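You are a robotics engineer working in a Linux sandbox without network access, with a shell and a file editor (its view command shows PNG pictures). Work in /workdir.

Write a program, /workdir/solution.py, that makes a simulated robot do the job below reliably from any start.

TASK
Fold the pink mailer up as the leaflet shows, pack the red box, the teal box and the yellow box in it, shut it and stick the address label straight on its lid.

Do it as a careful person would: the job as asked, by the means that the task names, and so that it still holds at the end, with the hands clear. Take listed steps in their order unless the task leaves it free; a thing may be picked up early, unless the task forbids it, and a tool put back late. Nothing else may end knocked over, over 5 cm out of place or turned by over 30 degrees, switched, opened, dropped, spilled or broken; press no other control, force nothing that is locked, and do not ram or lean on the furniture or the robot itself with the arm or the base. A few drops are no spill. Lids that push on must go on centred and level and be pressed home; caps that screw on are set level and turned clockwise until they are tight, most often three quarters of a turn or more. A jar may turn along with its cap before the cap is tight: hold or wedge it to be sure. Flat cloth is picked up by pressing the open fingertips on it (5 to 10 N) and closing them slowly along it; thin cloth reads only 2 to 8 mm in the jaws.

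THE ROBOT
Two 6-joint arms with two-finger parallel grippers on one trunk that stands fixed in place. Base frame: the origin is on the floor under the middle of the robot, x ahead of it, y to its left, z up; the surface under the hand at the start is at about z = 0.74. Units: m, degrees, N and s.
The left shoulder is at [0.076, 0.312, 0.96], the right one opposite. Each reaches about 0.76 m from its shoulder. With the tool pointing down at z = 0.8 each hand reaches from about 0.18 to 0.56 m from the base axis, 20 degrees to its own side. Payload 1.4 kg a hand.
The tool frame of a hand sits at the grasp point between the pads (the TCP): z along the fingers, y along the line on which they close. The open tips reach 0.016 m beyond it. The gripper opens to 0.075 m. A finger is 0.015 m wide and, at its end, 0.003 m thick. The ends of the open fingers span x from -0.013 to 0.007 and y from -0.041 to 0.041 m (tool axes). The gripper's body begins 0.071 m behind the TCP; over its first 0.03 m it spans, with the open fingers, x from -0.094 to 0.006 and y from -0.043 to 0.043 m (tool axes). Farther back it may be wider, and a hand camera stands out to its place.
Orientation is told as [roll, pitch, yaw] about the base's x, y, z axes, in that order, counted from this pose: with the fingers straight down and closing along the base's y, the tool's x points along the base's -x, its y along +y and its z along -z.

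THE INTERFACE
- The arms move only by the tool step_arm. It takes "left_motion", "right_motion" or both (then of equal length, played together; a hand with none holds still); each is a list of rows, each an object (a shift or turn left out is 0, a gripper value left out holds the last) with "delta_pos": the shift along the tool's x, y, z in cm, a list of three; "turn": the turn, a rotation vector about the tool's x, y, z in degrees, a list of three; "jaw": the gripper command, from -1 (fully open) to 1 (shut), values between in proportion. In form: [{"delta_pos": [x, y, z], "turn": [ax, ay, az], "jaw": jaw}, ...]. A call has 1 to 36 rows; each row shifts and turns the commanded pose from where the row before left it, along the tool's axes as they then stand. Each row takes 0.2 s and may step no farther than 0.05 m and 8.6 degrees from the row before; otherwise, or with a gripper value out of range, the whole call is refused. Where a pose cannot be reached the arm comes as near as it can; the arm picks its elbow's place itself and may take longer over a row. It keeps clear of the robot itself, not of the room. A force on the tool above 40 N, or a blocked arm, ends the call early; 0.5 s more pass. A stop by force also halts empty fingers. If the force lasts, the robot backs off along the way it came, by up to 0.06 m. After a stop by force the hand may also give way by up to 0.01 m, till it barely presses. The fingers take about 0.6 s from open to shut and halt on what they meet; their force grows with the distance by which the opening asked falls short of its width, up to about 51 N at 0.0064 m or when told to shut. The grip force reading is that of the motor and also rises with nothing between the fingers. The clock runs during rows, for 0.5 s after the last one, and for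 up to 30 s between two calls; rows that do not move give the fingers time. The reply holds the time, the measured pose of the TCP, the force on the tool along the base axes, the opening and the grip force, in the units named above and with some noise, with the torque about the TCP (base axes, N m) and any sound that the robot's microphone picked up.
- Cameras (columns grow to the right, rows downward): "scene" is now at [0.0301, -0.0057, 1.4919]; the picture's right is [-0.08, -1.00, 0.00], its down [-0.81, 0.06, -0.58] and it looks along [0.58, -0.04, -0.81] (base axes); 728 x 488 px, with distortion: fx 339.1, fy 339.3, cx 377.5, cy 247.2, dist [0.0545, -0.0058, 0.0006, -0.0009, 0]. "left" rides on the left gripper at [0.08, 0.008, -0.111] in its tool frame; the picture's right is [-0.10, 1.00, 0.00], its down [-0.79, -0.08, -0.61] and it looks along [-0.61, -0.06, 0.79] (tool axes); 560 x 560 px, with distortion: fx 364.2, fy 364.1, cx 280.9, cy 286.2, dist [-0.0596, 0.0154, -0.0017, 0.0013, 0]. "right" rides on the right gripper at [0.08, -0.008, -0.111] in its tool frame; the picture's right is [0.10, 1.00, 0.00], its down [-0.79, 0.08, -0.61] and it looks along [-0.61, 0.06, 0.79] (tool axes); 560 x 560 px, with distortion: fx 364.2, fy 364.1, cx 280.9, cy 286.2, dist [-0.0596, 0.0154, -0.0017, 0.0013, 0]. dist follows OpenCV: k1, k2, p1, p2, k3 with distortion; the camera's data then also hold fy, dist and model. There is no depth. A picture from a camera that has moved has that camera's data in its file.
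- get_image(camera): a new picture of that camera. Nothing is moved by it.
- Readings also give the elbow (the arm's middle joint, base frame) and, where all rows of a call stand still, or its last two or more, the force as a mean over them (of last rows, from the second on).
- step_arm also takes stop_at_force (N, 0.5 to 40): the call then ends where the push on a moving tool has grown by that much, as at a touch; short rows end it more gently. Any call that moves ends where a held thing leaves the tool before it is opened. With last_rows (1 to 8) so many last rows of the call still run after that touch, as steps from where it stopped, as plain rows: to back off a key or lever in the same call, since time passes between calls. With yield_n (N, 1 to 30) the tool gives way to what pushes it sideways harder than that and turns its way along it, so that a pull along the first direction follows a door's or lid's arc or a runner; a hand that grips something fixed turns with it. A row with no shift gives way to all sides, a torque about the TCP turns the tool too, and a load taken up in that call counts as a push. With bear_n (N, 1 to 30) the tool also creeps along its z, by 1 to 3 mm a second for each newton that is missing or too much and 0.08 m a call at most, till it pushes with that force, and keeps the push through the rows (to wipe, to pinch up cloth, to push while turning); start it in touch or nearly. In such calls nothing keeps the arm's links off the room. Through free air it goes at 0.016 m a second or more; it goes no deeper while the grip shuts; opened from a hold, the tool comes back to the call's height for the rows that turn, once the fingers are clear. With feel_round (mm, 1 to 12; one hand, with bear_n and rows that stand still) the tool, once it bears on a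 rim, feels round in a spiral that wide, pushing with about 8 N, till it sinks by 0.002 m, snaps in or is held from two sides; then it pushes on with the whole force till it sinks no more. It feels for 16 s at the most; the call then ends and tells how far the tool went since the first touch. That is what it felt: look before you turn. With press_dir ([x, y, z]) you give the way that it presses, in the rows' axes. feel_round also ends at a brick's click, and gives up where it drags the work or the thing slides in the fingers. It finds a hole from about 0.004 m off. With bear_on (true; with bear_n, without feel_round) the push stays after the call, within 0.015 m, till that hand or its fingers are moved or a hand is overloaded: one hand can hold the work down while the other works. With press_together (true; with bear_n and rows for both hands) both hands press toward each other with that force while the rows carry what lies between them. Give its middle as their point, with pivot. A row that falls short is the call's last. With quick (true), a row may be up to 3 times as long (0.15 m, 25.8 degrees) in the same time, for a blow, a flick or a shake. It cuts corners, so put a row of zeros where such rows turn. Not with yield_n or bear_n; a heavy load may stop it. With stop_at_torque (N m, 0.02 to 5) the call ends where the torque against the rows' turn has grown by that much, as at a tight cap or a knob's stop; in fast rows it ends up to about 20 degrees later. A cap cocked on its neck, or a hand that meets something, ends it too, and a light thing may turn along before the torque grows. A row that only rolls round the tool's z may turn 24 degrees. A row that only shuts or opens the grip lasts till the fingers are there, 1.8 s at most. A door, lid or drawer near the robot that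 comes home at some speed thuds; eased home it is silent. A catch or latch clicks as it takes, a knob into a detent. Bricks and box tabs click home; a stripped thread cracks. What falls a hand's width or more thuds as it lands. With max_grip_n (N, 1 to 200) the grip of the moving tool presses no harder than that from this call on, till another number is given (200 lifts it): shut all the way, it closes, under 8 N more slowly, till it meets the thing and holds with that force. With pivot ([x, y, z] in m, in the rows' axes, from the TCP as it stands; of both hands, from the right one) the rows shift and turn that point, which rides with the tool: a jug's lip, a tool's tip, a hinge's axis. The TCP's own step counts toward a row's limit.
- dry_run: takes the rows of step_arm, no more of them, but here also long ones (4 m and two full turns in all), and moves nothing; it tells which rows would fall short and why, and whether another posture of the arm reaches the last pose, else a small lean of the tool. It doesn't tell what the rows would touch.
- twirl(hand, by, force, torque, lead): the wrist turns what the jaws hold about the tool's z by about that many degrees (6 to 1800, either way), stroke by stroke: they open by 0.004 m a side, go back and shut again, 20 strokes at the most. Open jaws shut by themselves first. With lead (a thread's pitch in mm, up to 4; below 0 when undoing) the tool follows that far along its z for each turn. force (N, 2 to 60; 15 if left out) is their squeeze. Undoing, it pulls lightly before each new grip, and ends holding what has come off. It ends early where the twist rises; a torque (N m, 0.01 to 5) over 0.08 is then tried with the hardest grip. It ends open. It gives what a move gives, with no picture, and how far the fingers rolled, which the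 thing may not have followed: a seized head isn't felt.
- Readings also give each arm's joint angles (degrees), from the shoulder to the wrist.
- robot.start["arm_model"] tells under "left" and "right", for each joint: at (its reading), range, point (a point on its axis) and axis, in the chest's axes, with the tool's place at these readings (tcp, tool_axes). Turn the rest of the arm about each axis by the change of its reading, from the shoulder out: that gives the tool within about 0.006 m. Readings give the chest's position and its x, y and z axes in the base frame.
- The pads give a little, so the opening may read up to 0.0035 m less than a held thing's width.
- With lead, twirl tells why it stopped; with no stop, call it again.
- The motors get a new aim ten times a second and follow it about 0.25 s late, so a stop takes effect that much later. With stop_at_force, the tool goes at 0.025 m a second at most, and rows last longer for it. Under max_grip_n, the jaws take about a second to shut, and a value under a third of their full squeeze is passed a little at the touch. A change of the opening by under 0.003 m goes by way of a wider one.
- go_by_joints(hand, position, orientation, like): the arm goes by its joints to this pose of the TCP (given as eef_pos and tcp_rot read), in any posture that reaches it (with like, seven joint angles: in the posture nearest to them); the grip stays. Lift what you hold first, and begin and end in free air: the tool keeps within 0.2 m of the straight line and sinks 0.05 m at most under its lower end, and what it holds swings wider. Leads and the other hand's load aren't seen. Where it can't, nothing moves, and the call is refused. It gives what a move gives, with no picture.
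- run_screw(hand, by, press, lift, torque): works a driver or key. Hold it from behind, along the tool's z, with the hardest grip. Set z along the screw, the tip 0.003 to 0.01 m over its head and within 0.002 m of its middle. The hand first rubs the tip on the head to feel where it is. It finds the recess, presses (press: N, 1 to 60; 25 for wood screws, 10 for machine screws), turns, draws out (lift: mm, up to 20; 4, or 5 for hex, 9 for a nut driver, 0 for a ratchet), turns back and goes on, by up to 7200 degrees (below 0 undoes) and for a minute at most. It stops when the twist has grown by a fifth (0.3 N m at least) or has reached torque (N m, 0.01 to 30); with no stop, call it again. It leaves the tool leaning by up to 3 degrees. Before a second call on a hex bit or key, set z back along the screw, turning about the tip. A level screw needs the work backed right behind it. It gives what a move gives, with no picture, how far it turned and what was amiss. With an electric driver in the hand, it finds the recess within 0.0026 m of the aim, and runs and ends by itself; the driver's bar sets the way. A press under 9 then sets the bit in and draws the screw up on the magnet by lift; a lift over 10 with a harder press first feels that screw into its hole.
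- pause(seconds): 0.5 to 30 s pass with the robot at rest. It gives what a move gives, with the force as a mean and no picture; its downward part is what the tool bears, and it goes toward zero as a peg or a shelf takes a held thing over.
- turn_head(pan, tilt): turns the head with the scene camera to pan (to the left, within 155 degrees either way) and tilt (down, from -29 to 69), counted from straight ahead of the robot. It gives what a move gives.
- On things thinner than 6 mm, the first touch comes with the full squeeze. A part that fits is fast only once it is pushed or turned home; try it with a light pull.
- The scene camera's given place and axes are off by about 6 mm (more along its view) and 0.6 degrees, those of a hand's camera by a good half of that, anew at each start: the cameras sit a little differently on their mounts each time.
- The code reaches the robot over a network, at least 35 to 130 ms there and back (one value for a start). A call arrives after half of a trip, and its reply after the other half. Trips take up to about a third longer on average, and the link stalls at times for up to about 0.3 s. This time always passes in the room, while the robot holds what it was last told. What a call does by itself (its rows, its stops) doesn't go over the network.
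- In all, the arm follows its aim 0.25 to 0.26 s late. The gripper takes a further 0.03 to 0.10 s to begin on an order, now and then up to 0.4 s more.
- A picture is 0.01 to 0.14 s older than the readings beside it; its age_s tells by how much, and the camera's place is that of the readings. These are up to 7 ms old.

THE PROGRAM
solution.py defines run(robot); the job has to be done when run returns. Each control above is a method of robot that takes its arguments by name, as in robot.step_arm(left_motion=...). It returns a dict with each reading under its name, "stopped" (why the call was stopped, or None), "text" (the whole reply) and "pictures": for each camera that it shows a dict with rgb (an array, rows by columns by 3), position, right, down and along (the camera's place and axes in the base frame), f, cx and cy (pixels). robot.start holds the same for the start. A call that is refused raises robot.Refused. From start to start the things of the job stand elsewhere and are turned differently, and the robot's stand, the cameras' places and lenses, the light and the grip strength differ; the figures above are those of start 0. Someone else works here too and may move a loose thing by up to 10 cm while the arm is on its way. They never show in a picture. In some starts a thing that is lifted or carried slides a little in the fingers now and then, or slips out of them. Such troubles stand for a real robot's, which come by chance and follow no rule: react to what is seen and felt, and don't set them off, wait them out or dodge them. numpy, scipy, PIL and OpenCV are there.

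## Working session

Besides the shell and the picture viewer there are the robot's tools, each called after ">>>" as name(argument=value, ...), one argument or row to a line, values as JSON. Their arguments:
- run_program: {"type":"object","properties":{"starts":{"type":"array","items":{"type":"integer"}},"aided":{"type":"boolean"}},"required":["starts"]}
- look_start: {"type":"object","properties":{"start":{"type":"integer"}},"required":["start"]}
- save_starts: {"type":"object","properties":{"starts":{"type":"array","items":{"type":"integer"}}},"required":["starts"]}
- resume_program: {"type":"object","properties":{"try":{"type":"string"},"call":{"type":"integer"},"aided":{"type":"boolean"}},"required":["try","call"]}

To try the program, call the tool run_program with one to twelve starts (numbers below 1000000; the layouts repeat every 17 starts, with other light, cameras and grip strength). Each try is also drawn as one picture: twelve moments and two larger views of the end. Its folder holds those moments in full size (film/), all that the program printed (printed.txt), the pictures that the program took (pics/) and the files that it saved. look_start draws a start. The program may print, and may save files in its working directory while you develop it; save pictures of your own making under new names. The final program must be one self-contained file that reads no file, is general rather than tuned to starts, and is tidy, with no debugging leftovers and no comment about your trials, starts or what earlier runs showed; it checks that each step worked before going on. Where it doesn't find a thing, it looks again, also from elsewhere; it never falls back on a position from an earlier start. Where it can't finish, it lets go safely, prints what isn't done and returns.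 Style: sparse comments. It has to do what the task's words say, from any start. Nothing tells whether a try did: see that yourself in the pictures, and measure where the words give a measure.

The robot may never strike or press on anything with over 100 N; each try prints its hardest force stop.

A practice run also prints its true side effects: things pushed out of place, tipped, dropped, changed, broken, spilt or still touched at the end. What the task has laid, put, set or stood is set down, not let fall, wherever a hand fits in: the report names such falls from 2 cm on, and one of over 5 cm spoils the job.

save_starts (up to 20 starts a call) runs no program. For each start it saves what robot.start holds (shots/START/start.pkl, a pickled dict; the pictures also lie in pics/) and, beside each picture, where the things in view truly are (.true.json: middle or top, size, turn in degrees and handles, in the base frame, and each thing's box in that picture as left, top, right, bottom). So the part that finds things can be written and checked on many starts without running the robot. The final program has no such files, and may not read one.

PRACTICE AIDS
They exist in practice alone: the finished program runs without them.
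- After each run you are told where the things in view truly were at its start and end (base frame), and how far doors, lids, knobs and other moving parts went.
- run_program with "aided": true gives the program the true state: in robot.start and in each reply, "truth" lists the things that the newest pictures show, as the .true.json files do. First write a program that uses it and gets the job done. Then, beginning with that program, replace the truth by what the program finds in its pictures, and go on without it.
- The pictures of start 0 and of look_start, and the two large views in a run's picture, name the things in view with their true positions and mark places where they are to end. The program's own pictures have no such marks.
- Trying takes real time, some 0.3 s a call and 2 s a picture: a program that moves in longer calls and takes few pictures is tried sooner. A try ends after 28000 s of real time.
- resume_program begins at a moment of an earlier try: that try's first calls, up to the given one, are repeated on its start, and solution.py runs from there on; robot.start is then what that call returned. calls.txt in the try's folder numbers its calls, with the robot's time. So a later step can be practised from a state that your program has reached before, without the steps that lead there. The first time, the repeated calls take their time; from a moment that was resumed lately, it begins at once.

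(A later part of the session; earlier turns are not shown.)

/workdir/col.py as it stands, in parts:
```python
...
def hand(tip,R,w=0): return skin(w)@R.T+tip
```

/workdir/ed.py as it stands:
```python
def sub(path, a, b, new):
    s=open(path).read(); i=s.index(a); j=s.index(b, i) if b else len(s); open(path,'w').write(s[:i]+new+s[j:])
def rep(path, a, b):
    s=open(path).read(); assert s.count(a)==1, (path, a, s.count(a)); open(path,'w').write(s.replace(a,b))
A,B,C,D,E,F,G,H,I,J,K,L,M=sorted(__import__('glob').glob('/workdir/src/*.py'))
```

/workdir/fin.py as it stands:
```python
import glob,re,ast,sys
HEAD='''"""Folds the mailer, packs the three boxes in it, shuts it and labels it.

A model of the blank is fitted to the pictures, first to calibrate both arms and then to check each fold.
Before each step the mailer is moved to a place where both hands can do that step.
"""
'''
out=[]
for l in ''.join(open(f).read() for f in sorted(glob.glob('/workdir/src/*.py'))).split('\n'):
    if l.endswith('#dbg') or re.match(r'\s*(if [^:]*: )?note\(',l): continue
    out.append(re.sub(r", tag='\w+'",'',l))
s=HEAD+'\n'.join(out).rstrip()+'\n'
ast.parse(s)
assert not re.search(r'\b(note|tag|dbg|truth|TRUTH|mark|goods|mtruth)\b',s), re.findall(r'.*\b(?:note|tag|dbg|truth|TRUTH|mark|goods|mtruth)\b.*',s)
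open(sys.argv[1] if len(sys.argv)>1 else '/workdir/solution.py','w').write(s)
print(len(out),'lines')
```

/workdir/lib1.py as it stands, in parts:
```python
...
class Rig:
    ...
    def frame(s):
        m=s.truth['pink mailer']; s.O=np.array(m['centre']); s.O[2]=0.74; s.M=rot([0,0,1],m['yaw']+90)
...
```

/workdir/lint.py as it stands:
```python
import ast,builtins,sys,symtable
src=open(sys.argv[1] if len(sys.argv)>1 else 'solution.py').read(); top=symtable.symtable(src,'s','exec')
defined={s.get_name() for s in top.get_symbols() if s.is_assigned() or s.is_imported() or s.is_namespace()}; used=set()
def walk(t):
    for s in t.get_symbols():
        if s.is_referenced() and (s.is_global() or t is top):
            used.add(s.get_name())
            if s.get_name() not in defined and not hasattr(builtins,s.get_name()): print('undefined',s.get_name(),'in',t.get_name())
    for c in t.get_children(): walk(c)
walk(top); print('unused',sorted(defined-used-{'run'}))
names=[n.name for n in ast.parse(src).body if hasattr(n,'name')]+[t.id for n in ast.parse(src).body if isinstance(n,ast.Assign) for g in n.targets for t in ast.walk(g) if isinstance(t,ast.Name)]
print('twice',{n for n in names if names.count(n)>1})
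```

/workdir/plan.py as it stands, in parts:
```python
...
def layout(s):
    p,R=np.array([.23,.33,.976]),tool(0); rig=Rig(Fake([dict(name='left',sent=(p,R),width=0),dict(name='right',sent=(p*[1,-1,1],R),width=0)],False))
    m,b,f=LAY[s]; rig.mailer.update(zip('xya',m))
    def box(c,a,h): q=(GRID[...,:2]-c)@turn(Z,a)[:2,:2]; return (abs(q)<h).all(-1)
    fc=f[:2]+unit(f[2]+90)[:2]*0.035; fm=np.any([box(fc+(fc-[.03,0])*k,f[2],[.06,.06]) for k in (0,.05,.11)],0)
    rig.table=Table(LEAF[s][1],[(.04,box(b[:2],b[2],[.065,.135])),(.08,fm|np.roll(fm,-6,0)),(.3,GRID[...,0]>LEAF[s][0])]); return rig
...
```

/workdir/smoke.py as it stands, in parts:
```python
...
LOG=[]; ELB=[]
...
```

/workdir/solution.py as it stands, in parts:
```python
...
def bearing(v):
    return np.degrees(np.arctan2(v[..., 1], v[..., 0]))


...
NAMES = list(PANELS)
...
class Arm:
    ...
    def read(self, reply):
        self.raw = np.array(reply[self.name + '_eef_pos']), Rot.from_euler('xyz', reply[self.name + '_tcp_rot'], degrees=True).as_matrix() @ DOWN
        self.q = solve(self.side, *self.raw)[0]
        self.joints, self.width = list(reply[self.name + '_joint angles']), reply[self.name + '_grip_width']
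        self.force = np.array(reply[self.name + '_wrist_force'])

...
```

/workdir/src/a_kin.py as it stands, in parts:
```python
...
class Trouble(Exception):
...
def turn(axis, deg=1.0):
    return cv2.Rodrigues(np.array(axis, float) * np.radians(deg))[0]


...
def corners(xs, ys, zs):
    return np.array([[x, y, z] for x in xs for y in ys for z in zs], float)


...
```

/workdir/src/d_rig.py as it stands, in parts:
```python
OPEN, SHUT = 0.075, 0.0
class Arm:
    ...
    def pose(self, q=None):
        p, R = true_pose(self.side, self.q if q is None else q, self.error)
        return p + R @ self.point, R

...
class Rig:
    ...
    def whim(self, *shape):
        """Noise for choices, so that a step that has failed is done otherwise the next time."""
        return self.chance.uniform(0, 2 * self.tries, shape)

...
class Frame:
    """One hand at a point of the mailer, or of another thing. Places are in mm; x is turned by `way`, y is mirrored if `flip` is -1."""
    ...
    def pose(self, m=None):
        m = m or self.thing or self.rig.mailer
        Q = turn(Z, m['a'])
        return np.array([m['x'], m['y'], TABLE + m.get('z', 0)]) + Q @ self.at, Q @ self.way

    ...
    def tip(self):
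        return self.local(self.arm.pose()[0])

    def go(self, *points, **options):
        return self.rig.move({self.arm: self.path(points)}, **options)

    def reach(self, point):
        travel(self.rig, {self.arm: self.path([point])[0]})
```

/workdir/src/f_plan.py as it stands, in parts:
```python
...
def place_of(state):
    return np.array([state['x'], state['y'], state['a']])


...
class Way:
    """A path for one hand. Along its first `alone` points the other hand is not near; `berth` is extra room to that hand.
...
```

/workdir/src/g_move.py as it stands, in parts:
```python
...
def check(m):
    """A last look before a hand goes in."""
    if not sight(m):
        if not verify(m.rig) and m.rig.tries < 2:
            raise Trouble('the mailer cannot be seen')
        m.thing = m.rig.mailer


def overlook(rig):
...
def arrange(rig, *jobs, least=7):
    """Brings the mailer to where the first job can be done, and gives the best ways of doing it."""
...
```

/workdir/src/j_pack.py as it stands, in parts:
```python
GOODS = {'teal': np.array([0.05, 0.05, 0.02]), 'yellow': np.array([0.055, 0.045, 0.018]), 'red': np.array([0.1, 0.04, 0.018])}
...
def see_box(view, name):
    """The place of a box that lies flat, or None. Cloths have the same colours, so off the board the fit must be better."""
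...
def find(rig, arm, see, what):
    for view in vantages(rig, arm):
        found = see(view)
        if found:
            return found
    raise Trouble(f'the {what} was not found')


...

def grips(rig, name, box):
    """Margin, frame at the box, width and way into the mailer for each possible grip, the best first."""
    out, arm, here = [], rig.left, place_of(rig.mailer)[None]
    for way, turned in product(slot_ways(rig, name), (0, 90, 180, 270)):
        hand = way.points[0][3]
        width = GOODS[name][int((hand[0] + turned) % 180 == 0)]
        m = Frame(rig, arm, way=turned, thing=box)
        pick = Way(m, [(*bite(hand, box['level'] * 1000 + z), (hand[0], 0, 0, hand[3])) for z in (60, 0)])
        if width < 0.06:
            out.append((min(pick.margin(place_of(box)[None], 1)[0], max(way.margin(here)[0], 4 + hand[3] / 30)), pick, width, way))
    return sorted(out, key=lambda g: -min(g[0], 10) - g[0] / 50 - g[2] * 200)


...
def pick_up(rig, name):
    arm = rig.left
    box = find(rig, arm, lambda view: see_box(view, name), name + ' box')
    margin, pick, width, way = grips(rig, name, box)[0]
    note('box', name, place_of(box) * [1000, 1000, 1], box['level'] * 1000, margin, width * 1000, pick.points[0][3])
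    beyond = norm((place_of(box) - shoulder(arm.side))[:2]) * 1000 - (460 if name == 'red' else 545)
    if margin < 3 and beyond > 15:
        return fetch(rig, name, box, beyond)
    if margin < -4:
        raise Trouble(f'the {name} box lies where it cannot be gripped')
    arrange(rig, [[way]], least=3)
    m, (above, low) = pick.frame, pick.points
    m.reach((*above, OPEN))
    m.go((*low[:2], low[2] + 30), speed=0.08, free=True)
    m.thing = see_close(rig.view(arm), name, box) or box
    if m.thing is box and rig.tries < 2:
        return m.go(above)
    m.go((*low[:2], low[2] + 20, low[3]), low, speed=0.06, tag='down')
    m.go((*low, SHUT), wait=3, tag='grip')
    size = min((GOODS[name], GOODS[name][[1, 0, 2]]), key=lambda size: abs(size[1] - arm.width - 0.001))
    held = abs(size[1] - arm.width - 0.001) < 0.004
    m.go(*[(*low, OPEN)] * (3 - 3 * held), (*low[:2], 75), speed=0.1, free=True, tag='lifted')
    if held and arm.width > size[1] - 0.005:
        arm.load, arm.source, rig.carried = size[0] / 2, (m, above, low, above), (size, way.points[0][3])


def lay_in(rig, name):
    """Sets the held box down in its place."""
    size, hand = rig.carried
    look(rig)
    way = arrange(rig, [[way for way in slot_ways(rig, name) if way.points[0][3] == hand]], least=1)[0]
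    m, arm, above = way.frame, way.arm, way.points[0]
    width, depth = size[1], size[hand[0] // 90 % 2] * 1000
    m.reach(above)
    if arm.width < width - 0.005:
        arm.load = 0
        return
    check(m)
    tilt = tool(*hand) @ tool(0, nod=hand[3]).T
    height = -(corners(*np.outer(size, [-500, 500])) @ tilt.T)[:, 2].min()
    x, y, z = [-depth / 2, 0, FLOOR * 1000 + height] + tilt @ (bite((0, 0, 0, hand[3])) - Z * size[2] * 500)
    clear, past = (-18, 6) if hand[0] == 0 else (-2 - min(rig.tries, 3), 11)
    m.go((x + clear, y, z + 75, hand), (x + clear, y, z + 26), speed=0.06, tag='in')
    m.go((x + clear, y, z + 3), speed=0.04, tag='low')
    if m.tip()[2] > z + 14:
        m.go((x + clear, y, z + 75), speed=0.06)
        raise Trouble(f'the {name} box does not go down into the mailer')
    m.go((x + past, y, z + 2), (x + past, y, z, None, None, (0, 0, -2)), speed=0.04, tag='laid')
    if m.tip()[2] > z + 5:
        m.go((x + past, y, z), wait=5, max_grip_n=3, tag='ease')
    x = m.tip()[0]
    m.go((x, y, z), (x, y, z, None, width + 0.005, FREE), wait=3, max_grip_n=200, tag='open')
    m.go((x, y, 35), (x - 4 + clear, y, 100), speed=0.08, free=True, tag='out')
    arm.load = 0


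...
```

>>> resume_program(
  try="100_start75",
  call=99,
  aided=true,
)

```text
start 75: the program ran to its end; ended at 165 s after 4 calls; force stops 0; side effects: none; picture: runs/101_start75/film.png
truly, at the start (base frame, m): pink mailer middle [0.344, -0.25, 0.741], turned -111.0 degrees; red box middle [0.529, 0.121, 0.759], turned -91.0 degrees; pink mailer inside top [0.348, -0.251, 0.742], turned -111.0 degrees; teal box middle [0.444, 0.123, 0.76], turned -91.0 degrees; yellow box middle [0.359, 0.125, 0.759], turned -91.0 degrees; address label middle [0.365, -0.507, 0.815], turned -122.0 degrees; pink mailer right outer wall middle [0.3, -0.364, 0.741], turned to -0.0 degrees (shut 90.0, open 0.0); pink mailer right wall top middle [0.288, -0.395, 0.741], turned to 0.0 degrees (shut 90.0, open 0.0); pink mailer right back ear middle [0.383, -0.386, 0.741], turned to 0.0 degrees (shut 90.0, open 0.0); pink mailer back wall middle [0.425, -0.281, 0.741], turned to -0.0 degrees (shut 90.0, open 0.0); pink mailer right front ear middle [0.223, -0.325, 0.741], turned to -0.0 degrees (shut 90.0, open 0.0); pink mailer front wall middle [0.263, -0.219, 0.741], turned to 0.0 degrees (shut 90.0, open 0.0); pink mailer right inner wall middle [0.276, -0.425, 0.741], turned to 0.0 degrees (shut 90.0, open 0.0); pink mailer left front ear middle [0.305, -0.113, 0.741], turned to -0.0 degrees (shut 90.0, open 0.0); pink mailer left inner wall middle [0.411, -0.074, 0.741], turned to 0.0 degrees (shut 90.0, open 0.0); pink mailer left wall top middle [0.4, -0.105, 0.741], turned to 0.0 degrees (shut 90.0, open 0.0)
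truly, at the end (base frame, m): pink mailer middle [0.379, -0.171, 0.741], turned -140.0 degrees; red box middle [0.529, 0.121, 0.759], turned -91.0 degrees; pink mailer inside top [0.382, -0.174, 0.742], turned -140.0 degrees; teal box middle [0.444, 0.123, 0.76], turned -91.0 degrees; yellow box middle [0.359, 0.125, 0.759], turned -91.0 degrees; pink mailer right front ear middle [0.239, -0.181, 0.752], turned to 0.0 degrees (shut 90.0, open 0.0); pink mailer front wall middle [0.325, -0.107, 0.752], turned to 21.9 degrees (shut 90.0, open 0.0); pink mailer lid middle [0.491, -0.303, 0.741], turned to 0.0 degrees (shut 90.0, open 0.0); pink mailer left lid wing middle [0.572, -0.236, 0.741], turned to 0.3 degrees (shut 90.0, open 0.0); pink mailer right outer wall middle [0.286, -0.25, 0.741], turned to 0.2 degrees (shut 90.0, open 0.0); pink mailer tuck flap middle [0.544, -0.366, 0.741], turned to 0.2 degrees (shut 90.0, open 0.0); pink mailer right wall top middle [0.261, -0.272, 0.741], turned to -0.1 degrees (shut 90.0, open 0.0); pink mailer back wall middle [0.435, -0.238, 0.741], turned to -0.0 degrees (shut 90.0, open 0.0); pink mailer right back ear middle [0.348, -0.31, 0.741], turned to 0.2 degrees (shut 90.0, open 0.0); pink mailer left back ear middle [0.521, -0.163, 0.741], turned to 0.2 degrees (shut 90.0, open 0.0); pink mailer right inner wall middle [0.236, -0.293, 0.741], turned to -0.1 degrees (shut 90.0, open 0.0)
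truly, parts that move: pink mailer right outer wall turns from 90 (shut) to 0 (open) degrees: -0 at the start, -0 to 0.2 on the way, 0.2 at the end; pink mailer right wall top turns from 90 (shut) to 0 (open) degrees: 0 at the start, -0.1 to 0 on the way, -0.1 at the end; pink mailer right back ear turns from 90 (shut) to 0 (open) degrees: 0 at the start, 0 to 0.3 on the way, 0.2 at the end; pink mailer back wall turns from 90 (shut) to 0 (open) degrees: -0 at the start, -0.1 to -0 on the way, -0 at the end; pink mailer right front ear turns from 90 (shut) to 0 (open) degrees: -0 at the start, -0 to -0 on the way, 0 at the end; pink mailer front wall turns from 90 (shut) to 0 (open) degrees: 0 at the start, 0 to 52 on the way, 21.9 at the end; pink mailer right inner wall turns from 90 (shut) to 0 (open) degrees: 0 at the start, -0.1 to 0 on the way, -0.1 at the end; pink mailer left front ear turns from 90 (shut) to 0 (open) degrees: -0 at the start, -0 to 0.5 on the way, 0.5 at the end

clock: 161.3 | left_eef_pos: [0.3178, -0.1846, 0.7744] | left_wrist_force: [-0.4, -0.4, 0.4] | right_eef_pos: [0.5469, -0.2878, 0.7804] | right_wrist_force: [0.7, -0.7, 0.5] | right_torque: [0.02, 0.04, 0.01] | right_joint angles: [1.9, 49.5, 0.0, 80.1, 30.7, 91.3, -0.6]
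clock: 162.4 | left_eef_pos: [0.3151, -0.1778, 0.8194] | left_wrist_force: [1.2, -0.8, -0.5] | right_eef_pos: [0.542, -0.2877, 0.8275] | right_wrist_force: [0.0, -0.5, -0.6] | right_torque: [-0.01, -0.03, 0.01] | right_joint angles: [2.0, 45.7, 0.0, 75.2, 41.1, 91.3, -0.5]
clock: 163.6 | left_eef_pos: [0.3175, -0.1815, 0.7693] | left_wrist_force: [-0.4, 0.9, 0.6] | right_eef_pos: [0.5473, -0.2867, 0.7768] | right_wrist_force: [0.0, 0.8, 1.5] | right_torque: [-0.01, 0.07, -0.01] | right_joint angles: [2.0, 50.1, 0.0, 79.9, 30.5, 91.3, -0.5]
clock: 164.8 | left_eef_pos: [0.3171, -0.1787, 0.8182] | left_wrist_force: [-0.3, -0.2, -0.6] | right_eef_pos: [0.5453, -0.2874, 0.829] | right_wrist_force: [-1.1, -0.2, -0.1] | right_torque: [0.02, -0.04, 0.01] | right_joint angles: [2.0, 46.4, 0.0, 73.8, 41.8, 91.3, -0.6]
```

```bash
cd /workdir && ls runs | tail -3 && ./mk 100_start73 && grep -n "force, lean in" solution.py && tail -3 solution.py | cut -c1-150
```

```text
100_start83
100_start84
101_start75
100_start73 {'find the mailer': 4, 'calibrate the left arm': 28, 'draw the mailer clear': 52, 'raise the front wall': 90, 'fold the back wall': 167, 'crease the front wall': 203, 'fold the left ears in': 236, 'fold the right ears in': 268, 'roll the right wall': 306, 'roll the left wall (not yet)': 381, 'roll the left wall': 410, 'pack the teal box (not yet)': 416}
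unused ['ConvexHull', 'LABEL', 'pack', 'sys']
twice {'Rig'}
17:10:28
1529:    for force, lean in ((6, 0), (14, 0), (12, -6), (15, -2)):
    note('resumed after', name); return name
GIVE_UP, EACH, STOP_AT = 10, 4, None
STATE=b'\x80\x04\x95\x0c\x00\x00\x00\x00\x00\x00\x00}\x94(G@\x12\xcc\xcc\xcc\xcc\xcc\xcdB\xe8\xbb\x14\x00\x80\x04\x95]\x02\x00\x00\x00\x00\x00\x00\x8c
```

>>> resume_program(
  try="100_start73",
  call=381,
  aided=true,
)

```text
start 73: the program ran to its end; ended at 804 s after 151 calls; force stops 0; side effects: none; picture: runs/102_start73/film.png
truly, at the start (base frame, m): pink mailer middle [0.427, -0.176, 0.741], turned -110.0 degrees; red box middle [0.524, 0.158, 0.759], turned -91.0 degrees; pink mailer inside top [0.431, -0.178, 0.742], turned -110.0 degrees; teal box middle [0.439, 0.16, 0.76], turned -91.0 degrees; yellow box middle [0.354, 0.161, 0.759], turned -91.0 degrees; address label middle [0.467, -0.48, 0.815], turned -98.0 degrees; pink mailer right front ear middle [0.308, -0.253, 0.741], turned to -0.0 degrees (shut 90.0, open 0.0); pink mailer right outer wall middle [0.385, -0.291, 0.741], turned to -0.0 degrees (shut 90.0, open 0.0); pink mailer right wall top middle [0.374, -0.322, 0.741], turned to 0.0 degrees (shut 90.0, open 0.0); pink mailer front wall middle [0.345, -0.147, 0.741], turned to 0.0 degrees (shut 90.0, open 0.0); pink mailer right inner wall middle [0.362, -0.353, 0.741], turned to 0.0 degrees (shut 90.0, open 0.0); pink mailer right back ear middle [0.468, -0.312, 0.741], turned to 0.0 degrees (shut 90.0, open 0.0); pink mailer back wall middle [0.509, -0.206, 0.741], turned to -0.0 degrees (shut 90.0, open 0.0); pink mailer left front ear middle [0.385, -0.041, 0.741], turned to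 -0.0 degrees (shut 90.0, open 0.0); pink mailer left outer wall middle [0.469, -0.062, 0.741], turned to -0.0 degrees (shut 90.0, open 0.0); pink mailer right lid wing middle [0.554, -0.335, 0.741], turned to 0.0 degrees (shut 90.0, open 0.0)
truly, at the end (base frame, m): pink mailer middle [0.417, -0.13, 0.741], turned -89.0 degrees; red box middle [0.526, 0.156, 0.759], turned -90.0 degrees; pink mailer inside top [0.421, -0.13, 0.742], turned -89.0 degrees; teal box middle [0.432, -0.17, 0.752], turned 6.0 degrees; yellow box middle [0.443, -0.104, 0.751], turned 0.0 degrees; address label middle [0.467, -0.48, 0.815], turned -98.0 degrees; purple gift board middle [0.439, 0.159, 0.745], turned -91.0 degrees; label feeder middle [0.51, -0.486, 0.777], turned -98.0 degrees; pink mailer right wall top middle [0.418, -0.219, 0.803], turned to 88.4 degrees (shut 90.0, open 0.0); pink mailer right outer wall middle [0.418, -0.221, 0.772], turned to 89.6 degrees (shut 90.0, open 0.0); pink mailer right inner wall middle [0.418, -0.216, 0.773], turned to 91.0 degrees (shut 90.0, open 0.0); pink mailer right lid wing middle [0.501, -0.235, 0.854], turned to 0.8 degrees (shut 90.0, open 0.0); pink mailer right back ear middle [0.451, -0.219, 0.772], turned to 89.5 degrees (shut 90.0, open 0.0); yellow polishing cloth middle [0.59, 0.377, 0.757], its own corners [[0.492, 0.399, 0.741], [0.532, 0.38, 0.742], [0.667, 0.332, 0.741], [0.653, 0.462, 0.741]], 27% lying open; pink mailer front wall middle [0.361, -0.131, 0.772], turned to 90.0 degrees (shut 90.0, open 0.0)
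truly, parts that move: pink mailer right front ear turns from 90 (shut) to 0 (open) degrees: -0 at the start, -12.9 to 172 on the way, 89.5 at the end; pink mailer right outer wall turns from 90 (shut) to 0 (open) degrees: -0 at the start, -0 to 90.6 on the way, 89.6 at the end; pink mailer right wall top turns from 90 (shut) to 0 (open) degrees: 0 at the start, -0.2 to 102.7 on the way, 88.4 at the end; pink mailer front wall turns from 90 (shut) to 0 (open) degrees: 0 at the start, 0 to 144.5 on the way, 90 at the end; pink mailer right inner wall turns from 90 (shut) to 0 (open) degrees: 0 at the start, 0 to 98.3 on the way, 91 at the end; pink mailer right back ear turns from 90 (shut) to 0 (open) degrees: 0 at the start, -38.2 to 172 on the way, 89.5 at the end; pink mailer back wall turns from 90 (shut) to 0 (open) degrees: -0 at the start, -0.2 to 164.2 on the way, 86.1 at the end; pink mailer left front ear turns from 90 (shut) to 0 (open) degrees: -0 at the start, -12.9 to 172 on the way, 89.5 at the end
Trouble at "pack the red box": the red box does not go down into the mailer
Trouble at "pack the red box": the red box does not go down into the mailer
Trouble at "pack the red box": the red box does not go down into the mailer
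Trouble at "pack the red box": the red box does not go down into the mailer
Trouble at "pack the red box": the red box does not go down into the mailer
Stopped, as it failed again and again. Not done: pack the red box, fold the left wing, fold the right wing, find the label, shut the lid, stick the label on
```

```bash
cd /workdir && ls -l --time-style=full-iso runs/102_start73 | awk '{print $7,$9}' | sort | sed -n '2,4p;$p'; cut -c1-170 runs/102_start73/log.txt | head -95; tail -5 runs/102_start73/log.txt
```

```text
00:00:00.000000000 calls.txt
00:00:00.000000000 film.png
17:12:16.626468364 solution.py
17:43:27.006547253 film
resumed after roll the left wall (not yet)
-- roll the left wall 
goal [455 -140 -20] 2.52 14.23 115.9 [0 0 0]
carry right 1 (-58, -45, 32, (90, 0, 0)) 25
   peek 77 r [2.3 1.5 -1.1] e [-0.1 -0.1 4.4 0 -0.3 0] 107 0.71 | M412,-157,-12
clamp    r c [-57 -42 28] d [-3 1 -1] w 1.1 F [0 -1 2] | M408,-154,-12 BW86 LIW105 LWT73
led      r c [-54 -43 30] d [-4 0 -2] w 1 F [-1 1 0] | M410,-158,-13/1 BW86 LIW105 LWT73
led      r c [-32 -12 30] d [-4 -1 -2] w 1 F [0 -1 -1] | M443,-144,-21/1 BW86 LIW105 LWT73
led      r c [-32 -10 30] d [-3 -1 -2] w 1 F [0 0 0] | M442,-143,-21/1 BW86 LIW105 LWT73
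led      r c [-33 -10 30] d [-3 -1 -2] w 1 F [1 -1 0] | M442,-142,-21/1 BW86 LIW105 LWT73
   look 78 s [-3.7 -4 -0.6] LBE84 LFE83 LI93 LO88 LT93 B86 F-3 LID-18 487 1 | M442,-142,-21 
   ways 0 7 14.32
   peek 79 r [-0.9 2.9 0.4] e [0 -0.1 2.3 -0.2 -0.1 0] 107 0.63 | M442,-142,-21
   look 80 s [-0.1 0.3 -0.2] LBE84 LFE82 LI93 LO88 LT93 B86 F-4 LID-18 343 0.97 | M442,-142,-21 
clamp    r c [-58 -55 32] d [-3 -3 -1] w 1.2 F [-1 0 0] | M437,-138,-21/1 BW86 LIW105 LWT73 LID-20
   peek 81 l [-5.3 0.9 0.3] e [0.2 0 -0.2 0 0 0] 221 0.9 | M437,-138,-21/1
rolled   r c [-58 -55 32] d [-3 -2 -1] w 1.1 F [-1 -1 1] | M437,-138,-21/1 BW86 LWT73
side     l c [-24 132 55] d [0 -1 -3] w 47.9 F [-1 0 0] | M438,-138,-21/1 LIW104 LWT73
side     l c [-24 102 61] d [0 -1 -2] w 47.9 F [0 1 0] | M438,-138,-21/1 LIW104 LWT73
side     l c [-23 73 67] d [1 -2 -3] w 47.9 F [-1 1 -1] | M438,-138,-21/1 LIW104 LWT73
side     l c [-24 70 55] d [0 1 -6] w 45.9 F [-1 1 0] | M438,-138,-21/1 LIW104 LWT73
side     l c [-25 72 42] d [-2 3 -6] w 38.5 F [-1 0 0] | M438,-138,-21/1 LIW104 LWT73
side     l c [-26 76 31] d [-2 4 -4] w 29.1 F [-2 2 0] | M438,-138,-21/1 LIW104 LWT73
side     l c [-26 82 18] d [-2 5 -4] w 22.1 F [-1 1 0] | M438,-138,-21/1 LIW104 LWT73
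sq       l c [-26 87 14] d [2 1 -4] w 13.1 F [1 -1 0] | M438,-138,-21/1 LIW104 LWT73
sq       l c [-26 87 14] d [2 1 -4] w 8.4 F [2 1 0] | M438,-138,-21/1 LIW104 LWT74
sq       l c [-26 87 14] d [2 1 -4] w 5.5 F [1 0 0] | M438,-139,-21/1 LIW109 LWT71
sq       l c [-26 87 6] d [1 -1 1] w 6 F [0 0 10] | M439,-141,-21 LIW108 LWT72
sq       l c [-26 87 6] d [0 -2 -1] w 6 F [-1 1 14] | M439,-141,-21 LIW108 LWT72
sq       l c [-26 87 6] d [1 -1 -1] w 6.9 F [-1 3 12] | M439,-141,-21 LIW101 LWT79
sq       l c [-26 87 6] d [1 -1 -1] w 6.5 F [2 0 13] | M439,-141,-21 LIW93 LWT87
   >> ['heard: click, click']
off      l c [-24 70 125] d [0 1 -5] w 46.4 F [-1 1 0] | M439,-141,-21 LIW93 LWT87
   miss right [-3.4 -6 5.4] [-0.7 0 -0.7]
   look 82 s [-2.6 1 -0.3] LBE84 LFE81 LI93 LO88 LT93 B86 F-4 LID-18 489 1 | M439,-140,-21 
   clicks 2
== roll the left wall: call 424 t 635.4 view 82 M439,-140,-21  
-- pack the teal box 
   ways 0 0 17.2
box teal [448.7 156.6 88.4] 10 17.2 50 (0, 0, 0, 40)
   ways 0 0 17.2
   ** moved teal box [30 -6 0]
   ** moved red box [6 -2 0]
down     l c [-77 275 16] d [6 3 12] w 74.9 F [-2 0 3] | M439,-140,-21 BW86 LIW93 LWT87
   ** moved teal box [10 0 0]
grip     l c [-77 275 16] d [11 3 12] w 47.5 F [-1 0 6] | M439,-140,-21 BW86 LIW93 LWT87
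lifted   l c [-77 275 74] d [-1 3 -1] w 47.5 F [0 0 0] | M439,-140,-21 BW86 LIW93 LWT87
   look 85 s [0.1 0.6 -0.1] B86 F-3 LID-18 454 0.96 | M439,-140,-21 
   ways 0 0 17.68
   peek 86 l [-2.3 -2.1 0.2] e [0.1 0.1 0.1 0 0 0] 72 0.91 | M439,-140,-21
in       l c [18 -42 37] d [0 1 -2] w 47.5 F [2 -2 0] | M439,-140,-21 BW86 LIW93 LWT87 LID-20
low      l c [18 -42 14] d [4 -2 9] w 47.5 F [-1 1 4] | M441,-144,-20 BW86 LIW93 LWT87 LID-20
laid     l c [42 -42 11] d [4 -5 12] w 47.5 F [-3 1 7] | M461,-160,-27 BW86 LIW93 LWT87 LID-20
ease     l c [42 -42 11] d [4 -5 11] w 49.2 F [-1 1 4] | M462,-160,-27 BW86 LIW93 LWT87 LID-20
open     l c [46 -42 11] d [2 -2 8] w 54.9 F [-4 1 1] | M462,-160,-27 BW86 LIW93 LID-20
out      l c [24 -42 100] d [1 3 -2] w 54.9 F [2 0 0] | M461,-159,-28 BW86 LIW93 LWT87 LID-20
   look 87 s [22 -18.9 -7] B86 F-3 LID-17 508 0.95 | M461,-159,-28 
   packed 283
== pack the teal box: call 442 t 664.9 view 87 M461,-159,-28  t[12 -38 12]95/0 y[-245 232 19]27/0 r[-88 309 19]28/0 a[156 -281 75]20/0
-- pack the yellow box 
   ways 0 0 11.91
box yellow [363.9 157.7 88.7] 10 11.91 45 (0, 0, 0, 40)
   ways 0 0 11.91
down     l c [-243 220 16] d [0 0 0] w 74.9 F [0 0 1] | M461,-159,-28 LIW93 LWT87
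grip     l c [-243 220 16] d [-1 -1 -1] w 44 F [1 1 3] | M461,-159,-28 LIW93 LWT87
lifted   l c [-243 220 74] d [-2 -1 3] w 44 F [0 0 -1] | M461,-159,-28 LIW93 LWT87
   look 90 s [-0.1 -0.1 0] B86 F-3 LID-18 514 0.96 | M461,-159,-28 
   ways 0 0 11.91
   peek 91 l [-0.8 -0.7 0.2] e [0 0 -0.5 -0.2 0 0] 98 0.91 | M461,-159,-28
in       l c [16 28 35] d [0 -1 0] w 44 F [1 2 0] | M461,-159,-28 BW86 LIW93 LWT87 LID-20
low      l c [16 28 12] d [-1 -2 1] w 44 F [-2 1 0] | M461,-159,-28 BW86 LIW93 LWT87 LID-20
laid     l c [40 28 9] d [-4 -1 -3] w 44 F [-3 0 3] | M461,-159,-28 BW86 LIW93 LWT87 LID-20
open     l c [36 28 9] d [-1 -1 -4] w 50 F [1 0 -1] | M461,-159,-28 BW86 LIW93 LWT87 LID-20
out      l c [14 28 100] d [2 -2 0] w 50 F [4 -1 -1] | M461,-159,-28 BW86 LIW93 LWT87 LID-20
   look 92 s [0.2 0.1 0] B86 F-3 LID-18 522 0.97 | M461,-159,-28 
   packed 323
== pack the yellow box: call 459 t 688.9 view 92 M461,-159,-28  t[12 -38 12]95/0 y[27 27 11]90/0 r[-88 309 19]28/0 a[156 -281 75]20/0
-- pack the red box 
goal [425 -120 0] -79 23.18 76 [0 0 0]
carry right 1 (-58, -45, 32, (90, 0, 0)) 25
   miss right [-7.1 2.7 -2.6] [-1.6 -1.4 -0.1]
   peek 93 r [2.6 1.5 -1] e [-0.1 -0.1 1.6 -0.1 -0.3 0] 102 0.68 | M461,-159,-28
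clamp    r c [-57 -41 30] d [-2 0 -3] w 1 F [-2 -1 1] | M457,-156,-28 BW86 LIW93 LWT87
led      r c [-55 -41 32] d [-4 -2 -4] w 1 F [-1 -1 0] | M457,-158,-29/1 BW86 LIW93 LWT87
led      r c [-75 -52 32] d [-3 -2 -4] w 1 F [1 1 -1] | M428,-138,-10/1 BW86 LIW93 LWT87
led      r c [-87 -50 32] d [-3 -3 -3] w 1 F [1 1 0] | M412,-123,-1/1 BW86 LIW93 LWT87
led      r c [-86 -49 32] d [-3 -2 -3] w 1 F [-1 -2 0] | M413,-120,0/1 BW86 LIW93 LWT87
led      r c [-86 -50 32] d [-3 -2 -3] w 1 F [0 1 -1] | M413,-121,0/1 BW86 LIW93 LWT87
   look 94 s [-2.9 -1.4 -0.2] B86 F-4 LID-18 515 0.93 | M413,-121,0 
   ways 5 0 24.1
box red [535.3 152.8 -89.9] 10 24.1 40 (-90, 0, 0, 30)
   ways 0 0 24.1
down     l c [112 265 16] d [-1 -1 -1] w 75 F [0 0 1] | M413,-121,0 BW86 LIW93 LWT87 LID-20
   ** moved red box [-4 -1 0]
grip     l c [112 265 16] d [0 -1 -1] w 39 F [0 0 1] | M413,-121,0 BW86 LIW93 LWT87 LID-20
low      l c [-28 -4 15] d [4 -2 12] w 39 F [0 0 6] | M417,-130,1 BW86 LIW93 LWT87
TROUBLE the red box does not go down into the mailer M417,-130,1 BW86 LIW93 LWT87 LID-20
   look 116 s [-0.2 0.5 -0.6] B85 F-3 LID-17 514 0.98 | M417,-130,1 
== pack the red box (not yet): call 528 t 791.7 view 116 M417,-130,1  t[14 -40 12]95/0 y[26 26 11]89/0 r[-191 470 233]88/30 a[44 -351 75]-9/0
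TROUBLE hopeless it failed again and again M417,-130,1 
```

```bash
cd /workdir && ls -l --time-style=full-iso runs/102_start73/ runs/102_start73/pics | awk '{print substr($7,1,8),$9}' | grep -E "v0(77|78|83|90|99)|v11[06]|log|state|printed|pics" | head -20; ls -l --time-style=full-iso runs/100_start69/solution.py runs/100_start84/solution.py runs/100_start73/solution.py runs/101_start75/solution.py | awk '{print substr($7,1,8),$9}'; for d in runs/100_* runs/099_*; do stat -c '%y' $d/film | cut -c12-19; done | tr '\n' ' '; nproc; uptime; cat smoke.py | head -60
```

```text
17:42:25 log.txt
17:42:25 pics
17:42:25 printed.txt
17:42:25 state.pkl
17:33:34 v077.pkl
17:34:00 v078.pkl
17:36:14 v083.pkl
17:37:35 v090.pkl
17:39:25 v099.pkl
17:41:18 v110.pkl
17:42:25 v116.pkl
15:58:18 runs/100_start69/solution.py
15:58:57 runs/100_start73/solution.py
15:59:35 runs/100_start84/solution.py
16:37:38 runs/101_start75/solution.py
16:22:22 16:22:14 16:30:54 16:25:09 16:24:17 16:26:49 16:24:17 16:21:10 16:28:30 16:28:04 16:21:37 16:27:29 15:37:05 15:43:48 15:38:04 15:42:04 15:37:49 15:46:15 15:40:02 15:41:59 15:38:53 15:37:44 15:37:09 15:39:21 2
 17:45:17 up 21:48,  0 users,  load average: 0.01, 0.04, 0.00
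exec(open('/workdir/plan.py').read())
import types
V=len(sys.argv)>2 and sys.argv[1]=='v'
LOG=[]; ELB=[]
def note(*a):
    if a[0] in ('goal','carry','drag','   ways','TROUBLE','TROUBLE hopeless','!! route','!! room','--'): LOG.append(' '.join((np.array2string(x.round(),precision=0).replace('.','') if isinstance(x,np.ndarray) else f'{x:.0f}' if isinstance(x,float) else str(x)) for x in (a if a[0] not in('carry','drag') else (a[0],a[-1]))).replace('  ',' ').strip())
mtruth=angles=goods=lambda:''; TRUTH={}; GIVE_UP,EACH=3,2
def mark(*a): pass
restore=mark; STOP_AT=None
Fake.turn_head=lambda s,**k:s.reply()
ROWS=[0,0]
_sa=Fake.step_arm
def sa(s,**k):
    n=max(len(k.get('left_motion',[])),len(k.get('right_motion',[]))); assert 0<n<=36; json.dumps({a:b for a,b in k.items()}); ROWS[0]+=1; ROWS[1]+=n; return _sa(s,**k)
Fake.step_arm=sa
_mv=Rig.move
def mv(self,paths,speed=0.15,spin=30,tag=None,**k):
    for arm,path in paths.items():
        arm.point=k.get('point',TIP); m=min(arm.room(p+R@(TIP-arm.point),R) for p,R,*_ in arm.steps(path,speed,spin))
        for p,R,*_ in arm.steps(path,speed,spin): ELB.append(chain(arm.side,solve(arm.side,p-R@arm.point,R)[0])[2][1][0])
        if m<1: note('!! room',arm.name,round(m),tag)
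    return _mv(self,paths,speed,spin,**k)
Rig.move=mv; Rig.view=lambda s,arm=None:'view'
def look(rig,shapes=(),share=0): rig.mailer={k:np.float64(v) for k,v in {**rig.mailer,**(shapes[0] if shapes else {})}.items()}; return 'view'
Fit=lambda v,st,*a:types.SimpleNamespace(share=0.9 if st['flap']>80 else 0.3)
def peek(m,shapes=({},)): return types.SimpleNamespace(state={**m.rig.mailer,**shapes[0]},e=np.zeros(6))
def clamp(m,p): m.go((*p[:3],None,SHUT),wait=3)
_sq=squeeze
def squeeze(m): _sq(m); m.rig.clicks=2
_drag=drag
_wing=wing
def wing(rig,side): _wing(rig,side); return True
STEPS=[(n,wing if a is _wing else a,*r) for n,a,*r in STEPS]
def drag(rig,path,spots): _drag(rig,path,spots)
for s in map(int,sys.argv[1+V:]):
    rig=layout(s); survey=lambda v,st:rig.table; t=time.time(); LOG.clear(); ROWS[:]=0,0
    for a in rig.arms: a.lag=a.lag*0
    rig.done|={x[0] for x in STEPS[:4]}|{x[0] for x in STEPS if 'pack' in x[0]}
    f=LAY[s][2]; lab=dict(x=f[0],y=f[1],a=f[2]+90)
    see_label=lambda v,near,reach,*a: lab if np.hypot(*(near[:2]-f[:2]))<0.02 or reach>0.1 else dict(zip('xya',near))
    rig.clicks=2
    Rig0=Rig; Rig=lambda r:rig; run(None); Rig=Rig0; left=[]
    out=' | '.join(LOG).replace('-- ','\n  ').replace('the ','').replace('goal ','')
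    print(s,left[:1],'elbow',round(min(ELB)*1000),ELB.clear() or '','calls',ROWS[0],'sim',round(ROWS[0]*0.6+ROWS[1]*0.2),'cpu',round(time.time()-t),'carry',out.count('carry'),'drag',out.count('drag'),out if V else [l for l in LOG if l.startswith(('TR','!!')) and not (l.startswith('!! route') and float(l.split()[-1])<15)],flush=True)
```

```bash
cd /workdir && cat > tmp/e2.py <<'E'
from ed import *
rep(J,'''def grips(rig, name, box):
    """Margin, frame at the box, width and way into the mailer for each possible grip, the best first."""
    out, arm, here = [], rig.left, place_of(rig.mailer)[None]
''','''def finger_room(m, others):
    """The mm between the open fingertips of a hand at a box and the other boxes."""
    origin, axes = m.pose()
    tips = origin + corners((-0.012, 0.012), (-0.041, 0.041), (0,)) @ axes.T
    gaps = [(abs((tips - place_of(box)) @ turn(Z, box['a'])) - GOODS[name] / 2)[:, :2].max(1).min() for name, box in others.items() if box]
    return min([0.02, *gaps]) * 1000


def grips(rig, name, box, others):
    """Margin, frame at the box, width and way into the mailer for each possible grip, the best first."""
    out, arm, here = [], rig.left, place_of(rig.mailer)[None]
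''')
rep(J,'''            out.append((min(pick.margin(place_of(box)[None], 1)[0], max(way.margin(here)[0], 4 + hand[3] / 30)), pick, width, way))
    return sorted(out, key=lambda g: -min(g[0], 10) - g[0] / 50 - g[2] * 200)
''','''            margin = min(pick.margin(place_of(box)[None], 1)[0], max(way.margin(here)[0], 4 + hand[3] / 30))
            room = finger_room(Frame(rig, arm, way=turned + hand[0], thing=box), others)
            merit = min(margin, 10) + margin / 50 + width * 200 + np.interp(room, [0, 8, 20], [-9, -1.5, 0]) + rig.whim(1)[0] / 2
            out.append((merit, margin, pick, width, way))
    return max(out, key=lambda grip: grip[0])[1:]
''')
rep(J,'"""Margin, frame at the box, width and way into the mailer for each possible grip, the best first."""','"""The best grip for a box: its margin, the way to the box, the width and the way into the mailer."""')
rep(J,'''    box = find(rig, arm, lambda view: see_box(view, name), name + ' box')
    margin, pick, width, way = grips(rig, name, box)[0]
''','''    view, box = find(rig, arm, lambda view: see_box(view, name), name + ' box')
    later = list(GOODS)[list(GOODS).index(name) + 1:]
    margin, pick, width, way = grips(rig, name, box, {other: see_box(view, other) for other in later})
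''')
rep(J,'''        if found:
            return found
''','''        if found:
            return view, found
''')
rep(J,'''    m.go((*low, SHUT), wait=3, tag='grip')
''','''    if m.tip()[2] > low[2] + 7 and rig.tries < 4:
        return m.go((*low[:2], 75), speed=0.1, free=True)
    m.go((*low, SHUT), wait=3, tag='grip')
''')
rep(J,'''        raise Trouble(f'the {name} box does not go down into the mailer')
''','''        if name == 'red':
            push_back(rig)
        raise Trouble(f'the {name} box does not go down into the mailer')
    if m.tip()[2] > z + 8:
        z = m.tip()[2] - 2
''')
rep(J,'''def lay_in(rig, name):''','''def push_back(rig):
    """The free hand pushes the boxes that lie in the mailer against its back wall."""
    overlook(rig)
    strokes = [(u, v, 9) for v, end in ((-28, 9), (20, 4)) for u in (-34, end, -34)]
    options = [Way(Frame(rig, rig.right), [(-34, -28, 100, (heading, 0, 0, nod), SHUT), *strokes]) for heading in (90, -90) for nod in (20, 32)]
    way, = arrange(rig, [options], least=3)
    way.frame.reach(way.points[0])
    check(way.frame)
    way.frame.go(*strokes, (-30, 20, 100), speed=0.05, tag='pushed')


def lay_in(rig, name):''')
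E
PYTHONPATH=. python3 tmp/e2.py; grep -n "find(rig" src/*.py; cat src/l_label.py; grep -hE "^(down|low) " runs/09[89]_*/log.txt runs/100_*/log.txt | sed -E 's/^(\w+) +l c \[([^]]*)\] d \[([^]]*)\].*/\1 \3/' | awk '{print $1,$4}' | sort | uniq -c | sort -k2,2 -k3,3n | tr '\n' ';'
```

```text
src/j_pack.py:90:def find(rig, arm, see, what):
src/j_pack.py:157:    view, box = find(rig, arm, lambda view: see_box(view, name), name + ' box')
src/l_label.py:54:    return find(rig, rig.right, lambda view: see_label(view, np.array([0.42, -0.38, 0]), 0.27, 64, FEEDER), 'label')


FEEDER, SPOT = 75, -22
LABEL = np.array([0.04, 0.025, 0])
BORDERS = [(np.linspace(a, b, 14) * LABEL, n) for a, b, n in (
    ((1, -0.8, 0), (1, 0.8, 0), X), ((-0.9, 1, 0), (0.9, 1, 0), Y), ((-0.9, -1, 0), (0.9, -1, 0), -Y), ((-1, -0.8, 0), (-1, 0.8, 0), -X))]


def see_label(view, near, reach, swing, height, slope=0):
    """The place of the label, within `reach` and `swing` of a place, or None."""
    light = cv2.morphologyEx(view.log[..., 1], cv2.MORPH_CLOSE, np.ones((3, 3), np.uint8))

    def pixels(P, places):
        return view.project(spread(P @ turn(Y, slope).T + (TABLE + height / 1000) * Z, places)[0])

    def contrast(places, d):
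        uv = pixels(np.vstack([P + s * d * n for s in (-1, 1) for P, n in BORDERS]), places)
        (inner, outer), seen = view.sample(light, uv).reshape(-1, 2, 4, 14).swapaxes(0, 1), view.open_at(uv).reshape(-1, 2, 4, 14).all(1)
        return (np.minimum(inner - outer, 1) * seen).sum(-1) / np.maximum(seen.sum(-1), 5)
    offs = np.arange(-reach, reach + 0.001, 0.005)
    places = near + corners(offs, offs, (0,))
    places = places[view.sample(light, pixels(corners((-0.02, 0.02), (-0.015, 0.015), (0,)), places)).max(1) > view.white[1] - 0.6]
    if not len(places):
        return None
    scores = {a: contrast(places + a * Z, 0.005)[:, :3].min(1) for a in range(-swing, swing + 1, 8)}
    a = max(scores, key=lambda a: scores[a].max())
    place = places[scores[a].argmax()] + a * Z
    for d in (0.004, 0.0025, 0.0015, 0.001):
        tries = place + corners(*np.outer([d, d, 1300 * d], np.linspace(-1, 1, 9)))
        score = contrast(tries, d).sum(1)
        place = np.average(tries, 0, np.exp(30 * (score - score.max())))
    note('   label', place * [1000, 1000, 1], contrast(place[None], 0.003)[0] * 10)
    return dict(zip('xya', place)) if contrast(place[None], 0.003)[0, :3].min() > 0.2 else None


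def by_end(x, z, slope, opening, back=0):
    """Fingers above and below the label, pointing along it and downward by `slope`."""
    dx, _, dz = arc(back, slope)
    return x - dx, 0, z + dz, (-90, slope - 90, 0), opening


def label_grip(rig, label, nods):
    """The way to the label's end with the least slope and slant that leaves the arm room."""
    def merit(way):
        tips, axes = way.poses(place_of(label)[None])
        return min(way.arm.room(tips, axes).min() - 2, off_trunk(balls(way.arm.side, tips, axes)).min() * 500, 7 if len(nods) == 1 else 5)
    grips = [Way(Frame(rig, rig.right, thing=label, nod=nod),
                 [by_end(-26, FEEDER + 2, slope, 0.036, 30), by_end(-26, FEEDER + 2, slope, 0.036), by_end(-26, FEEDER + 70, slope, SHUT)])
             for nod in nods for slope in range(20, 53, 4)]
    return max(grips, key=merit)


def find_label(rig):
    return find(rig, rig.right, lambda view: see_label(view, np.array([0.42, -0.38, 0]), 0.27, 64, FEEDER), 'label')


def plan_label(rig):
    rig.label_nod = label_grip(rig, find_label(rig), (0, -10, -20, 15, -28)).frame.nod
    return True


def take_label(rig):
    """Grips the end that juts out from the feeder, and peels the label off."""
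    arm, label = rig.right, find_label(rig)
    Frame(rig, arm, thing=label).reach((-35, 0, FEEDER + 50, (0, 0, 0, 18), OPEN))
    label = see_label(rig.view(arm), place_of(label), 0.03, 16, FEEDER)
    if not label:
        raise Trouble('the label is not where it was seen')
    grip = label_grip(rig, label, [rig.label_nod])
    m, (before, at, up) = grip.frame, grip.points
    note('   slope', 90 + at[3][1])
    m.reach(before)
    m.go(at, speed=0.05, free=True)
    m.go((*at[:4], SHUT), wait=3)
    m.go(up, speed=0.04, free=True, tag='peeled')
    arm.load, arm.source = 0.07, (m, up, (*at[:4], SHUT), before)


HOVER = by_end(-23, LID + 32, 12, SHUT)


def over(u, heading, lean=15):
    return u, 0, LID + 7, (heading, lean, 0), SHUT, FREE


def dab(p, u, heading, lean=15, stay=False):
    """Lands a fingertip gently on the label and presses."""
    p.go(over(u, heading, lean), speed=0.05)
    with suppress(Stop):
        p.go(*[(u, 0, LID + z, None, None, (0, 0, -force)) for z, force in ((0, 0), (-1, 1.5), (-1, 3.2), (-1, 5), (-1, 5))], speed=0.018, tag='dab')
    if not stay:
        p.go(over(u, heading, lean), speed=0.05, free=p.arm.lost)


def label_job(rig):
    return [[Way(Frame(rig, rig.right, 0, SPOT, nod=rig.label_nod), [HOVER, by_end(-25, LID + 5, 18, SHUT), by_end(-80, LID + 9, 18, SHUT)], shy=False)],
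            [way for heading in (-90, -125) for way in ways(
                rig, [(0, SPOT, 0)], [over(-40, heading), (80, 0, LID + 55, (heading, 30, 0), SHUT), over(0, heading, 30)], [rig.left], 1)]]


def line_up(rig, m):
    """Holds the label over its place, and gives the frame in which the hand must go down to lay it there."""
    goal = np.array([*m.pose()[0][:2], rig.mailer['a']])
    lay = Frame(rig, m.arm, thing=dict(zip('xya', goal)), nod=m.nod)
    for _ in range(3):
        lay.go(HOVER, speed=0.05, free=True)
        held = see_label(rig.view(), goal, 0.025, 16, lay.tip()[2] - 8, 17)
        note(goods())
        if not held:
            m.arm.load = 0
            raise Trouble('the label is not in the hand')
        off = place_of(held) - goal
        note('   off', off * [1000, 1000, 1])
        lay.thing = dict(zip('xya', place_of(lay.thing) - off))
        if norm(off * [1000, 1000, 2]) < 4.5:
            break
    return lay


def lay_label(rig, m, p, beside):
    """One hand lays the label on the lid, and lets go when the other has pinned it."""
    heading = beside[3][0]
    if not m.arm.load:
        take_label(rig)
        look(rig)
    m.reach(by_end(-23, LID + 55, 12, SHUT))
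    verify(rig)
    lay = line_up(rig, m)
    p.reach(beside)
    sight(p)
    lay.go(HOVER, by_end(-23, LID + 18, 14, SHUT), by_end(-24, LID + 6, 18, SHUT), speed=0.04, tag='lay')
    note(goods())
    p.go((20, 0, LID + 25), over(20, heading, 30), free=True)
    for u in (20, 10, 0):
        dab(p, u, heading, 30, stay=not u)
    m.arm.load, rig.labelled = 0, True
    lay.go(by_end(-24, LID + 10, 18, 0.01), by_end(-24, LID + 10, 18, 0.01), by_end(-70, LID + 10, 18, 0.01), speed=0.03, tag='out')
    lay.go(by_end(-130, LID + 50, 25, 0.01))
    p.go(over(0, heading, 30), speed=0.05, free=True)


def stick_label(rig):
    """Lays the label on the lid and presses it down from its middle outwards."""
    work, press = arrange(rig, label_job(rig), least=-3 if rig.right.load else 1)
    m, p, beside = work.frame, press.frame, press.points[1]
    if rig.labelled:
        p.reach(beside)
        check(p)
        p.go((20, 0, LID + 25), free=True)
    else:
        lay_label(rig, m, p, beside)
    note(goods())
    for u in (*range(2, 40, 5), *range(-2, -40, -5)):
        dab(p, u, beside[3][0])
    p.go((0, 0, LID + 30), beside, free=True)
    stuck = see_label(overlook(rig), np.array([*m.pose()[0][:2], rig.mailer['a']]), 0.025, 16, LID)
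    if stuck: note('   stuck', m.local(np.array([stuck['x'], stuck['y'], TABLE])), stuck['a'] - rig.mailer['a'], goods())
    if not stuck or abs(stuck['a'] - rig.mailer['a']) > 6:
        raise Hopeless('the label does not lie straight on the lid')
    return True
      1 down -9;      2 down -8;      1 down -7;      2 down -6;      3 down -5;      3 down -4;     13 down -3;     22 down -2;     20 down -1;     15 down 0;      7 down 1;      8 down 2;      3 down 3;      3 down 4;      6 down 6;      2 down 7;      6 down 8;      5 down 9;      2 down 10;      7 down 11;      2 down 12;      2 down 19;      1 down 20;      2 down 21;      2 low -6;      2 low -5;      3 low -4;     10 low -3;      7 low -2;      3 low -1;      9 low 0;      4 low 1;      2 low 2;
```

```bash
cd /workdir && grep -hE "^down .* w 7[45]" runs/09[89]_*/log.txt runs/100_*/log.txt | sed -E 's/.* d \[([^]]*)\].*/\1/' | awk '{print $3}' | sort -n | uniq -c | tr '\n' ';'; echo
sed -i "s/0.27, 64, FEEDER), 'label')$/0.27, 64, FEEDER), 'label')[1]/" src/l_label.py && ./mk >/dev/null
cat > tmp/s2.py <<'E'
src=open('/workdir/smoke.py').read().split("for s in map(int")[0]
exec(src)
for s in (5,9):
    rig=layout(s); survey=lambda v,st:rig.table; LOG.clear()
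    for a in rig.arms: a.lag=a.lag*0
    rig.mailer.update(x=0.415,y=-0.125,a=0.0,front=87,back=86,lid=-18,**{k:90 for k in NAMES if k[1:] in('outer','top','inner') or 'ear' in k})
    rig.left.load=0.05
    push_back(rig); print(LOG); rig.left.load=0
    for dx in (0,0.03):
      for a in (88.4,-2):
        box=dict(x=0.449+dx,y=0.156,a=a,level=0.01); others={'red':dict(x=0.534,y=0.155,a=-90,level=0.01),'yellow':dict(x=0.364,y=0.157,a=88,level=0.01)}
        g=grips(rig,'teal',box,others); print(dx,a,round(g[0]),round(bearing(g[1].frame.pose()[1][:,0])),g[2])
    for n in ('yellow','red'):
        g=grips(rig,n,others[n],{'red':others['red'] if n=='yellow' else None}); print(n,round(g[0]),round(bearing(g[1].frame.pose()[1][:,0])),g[2],g[1].points[0][3])
E
timeout 60 python3 tmp/s2.py 2>&1 | tail -20; python3 fin.py && python3 lint.py solution.py
```

```text
      1 -9;      2 -8;      1 -7;      2 -6;      3 -5;      2 -4;     12 -3;     17 -2;     17 -1;     10 0;      5 1;      8 2;      3 3;      3 4;      6 6;      1 7;      6 8;      5 9;      2 10;      7 11;      2 12;      2 19;      1 20;      2 21;
['ways 0 0 13']
0 88.4 15 -92 0.05
0 -2 15 -2 0.05
0.03 88.4 15 -2 0.05
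0.03 -2 15 -2 0.05
yellow 36 -92 0.045 (0, 0, 0, 40)
red 16 0 0.04 (-90, 0, 0, 30)
['ways 0 0 13']
0 88.4 15 -92 0.05
0 -2 15 -2 0.05
0.03 88.4 15 -2 0.05
0.03 -2 15 -2 0.05
yellow 36 -92 0.045 (0, 0, 0, 40)
red 16 0 0.04 (-90, 0, 0, 30)
2167 lines
unused ['ConvexHull', 'LABEL', 'pack']
twice set()
```

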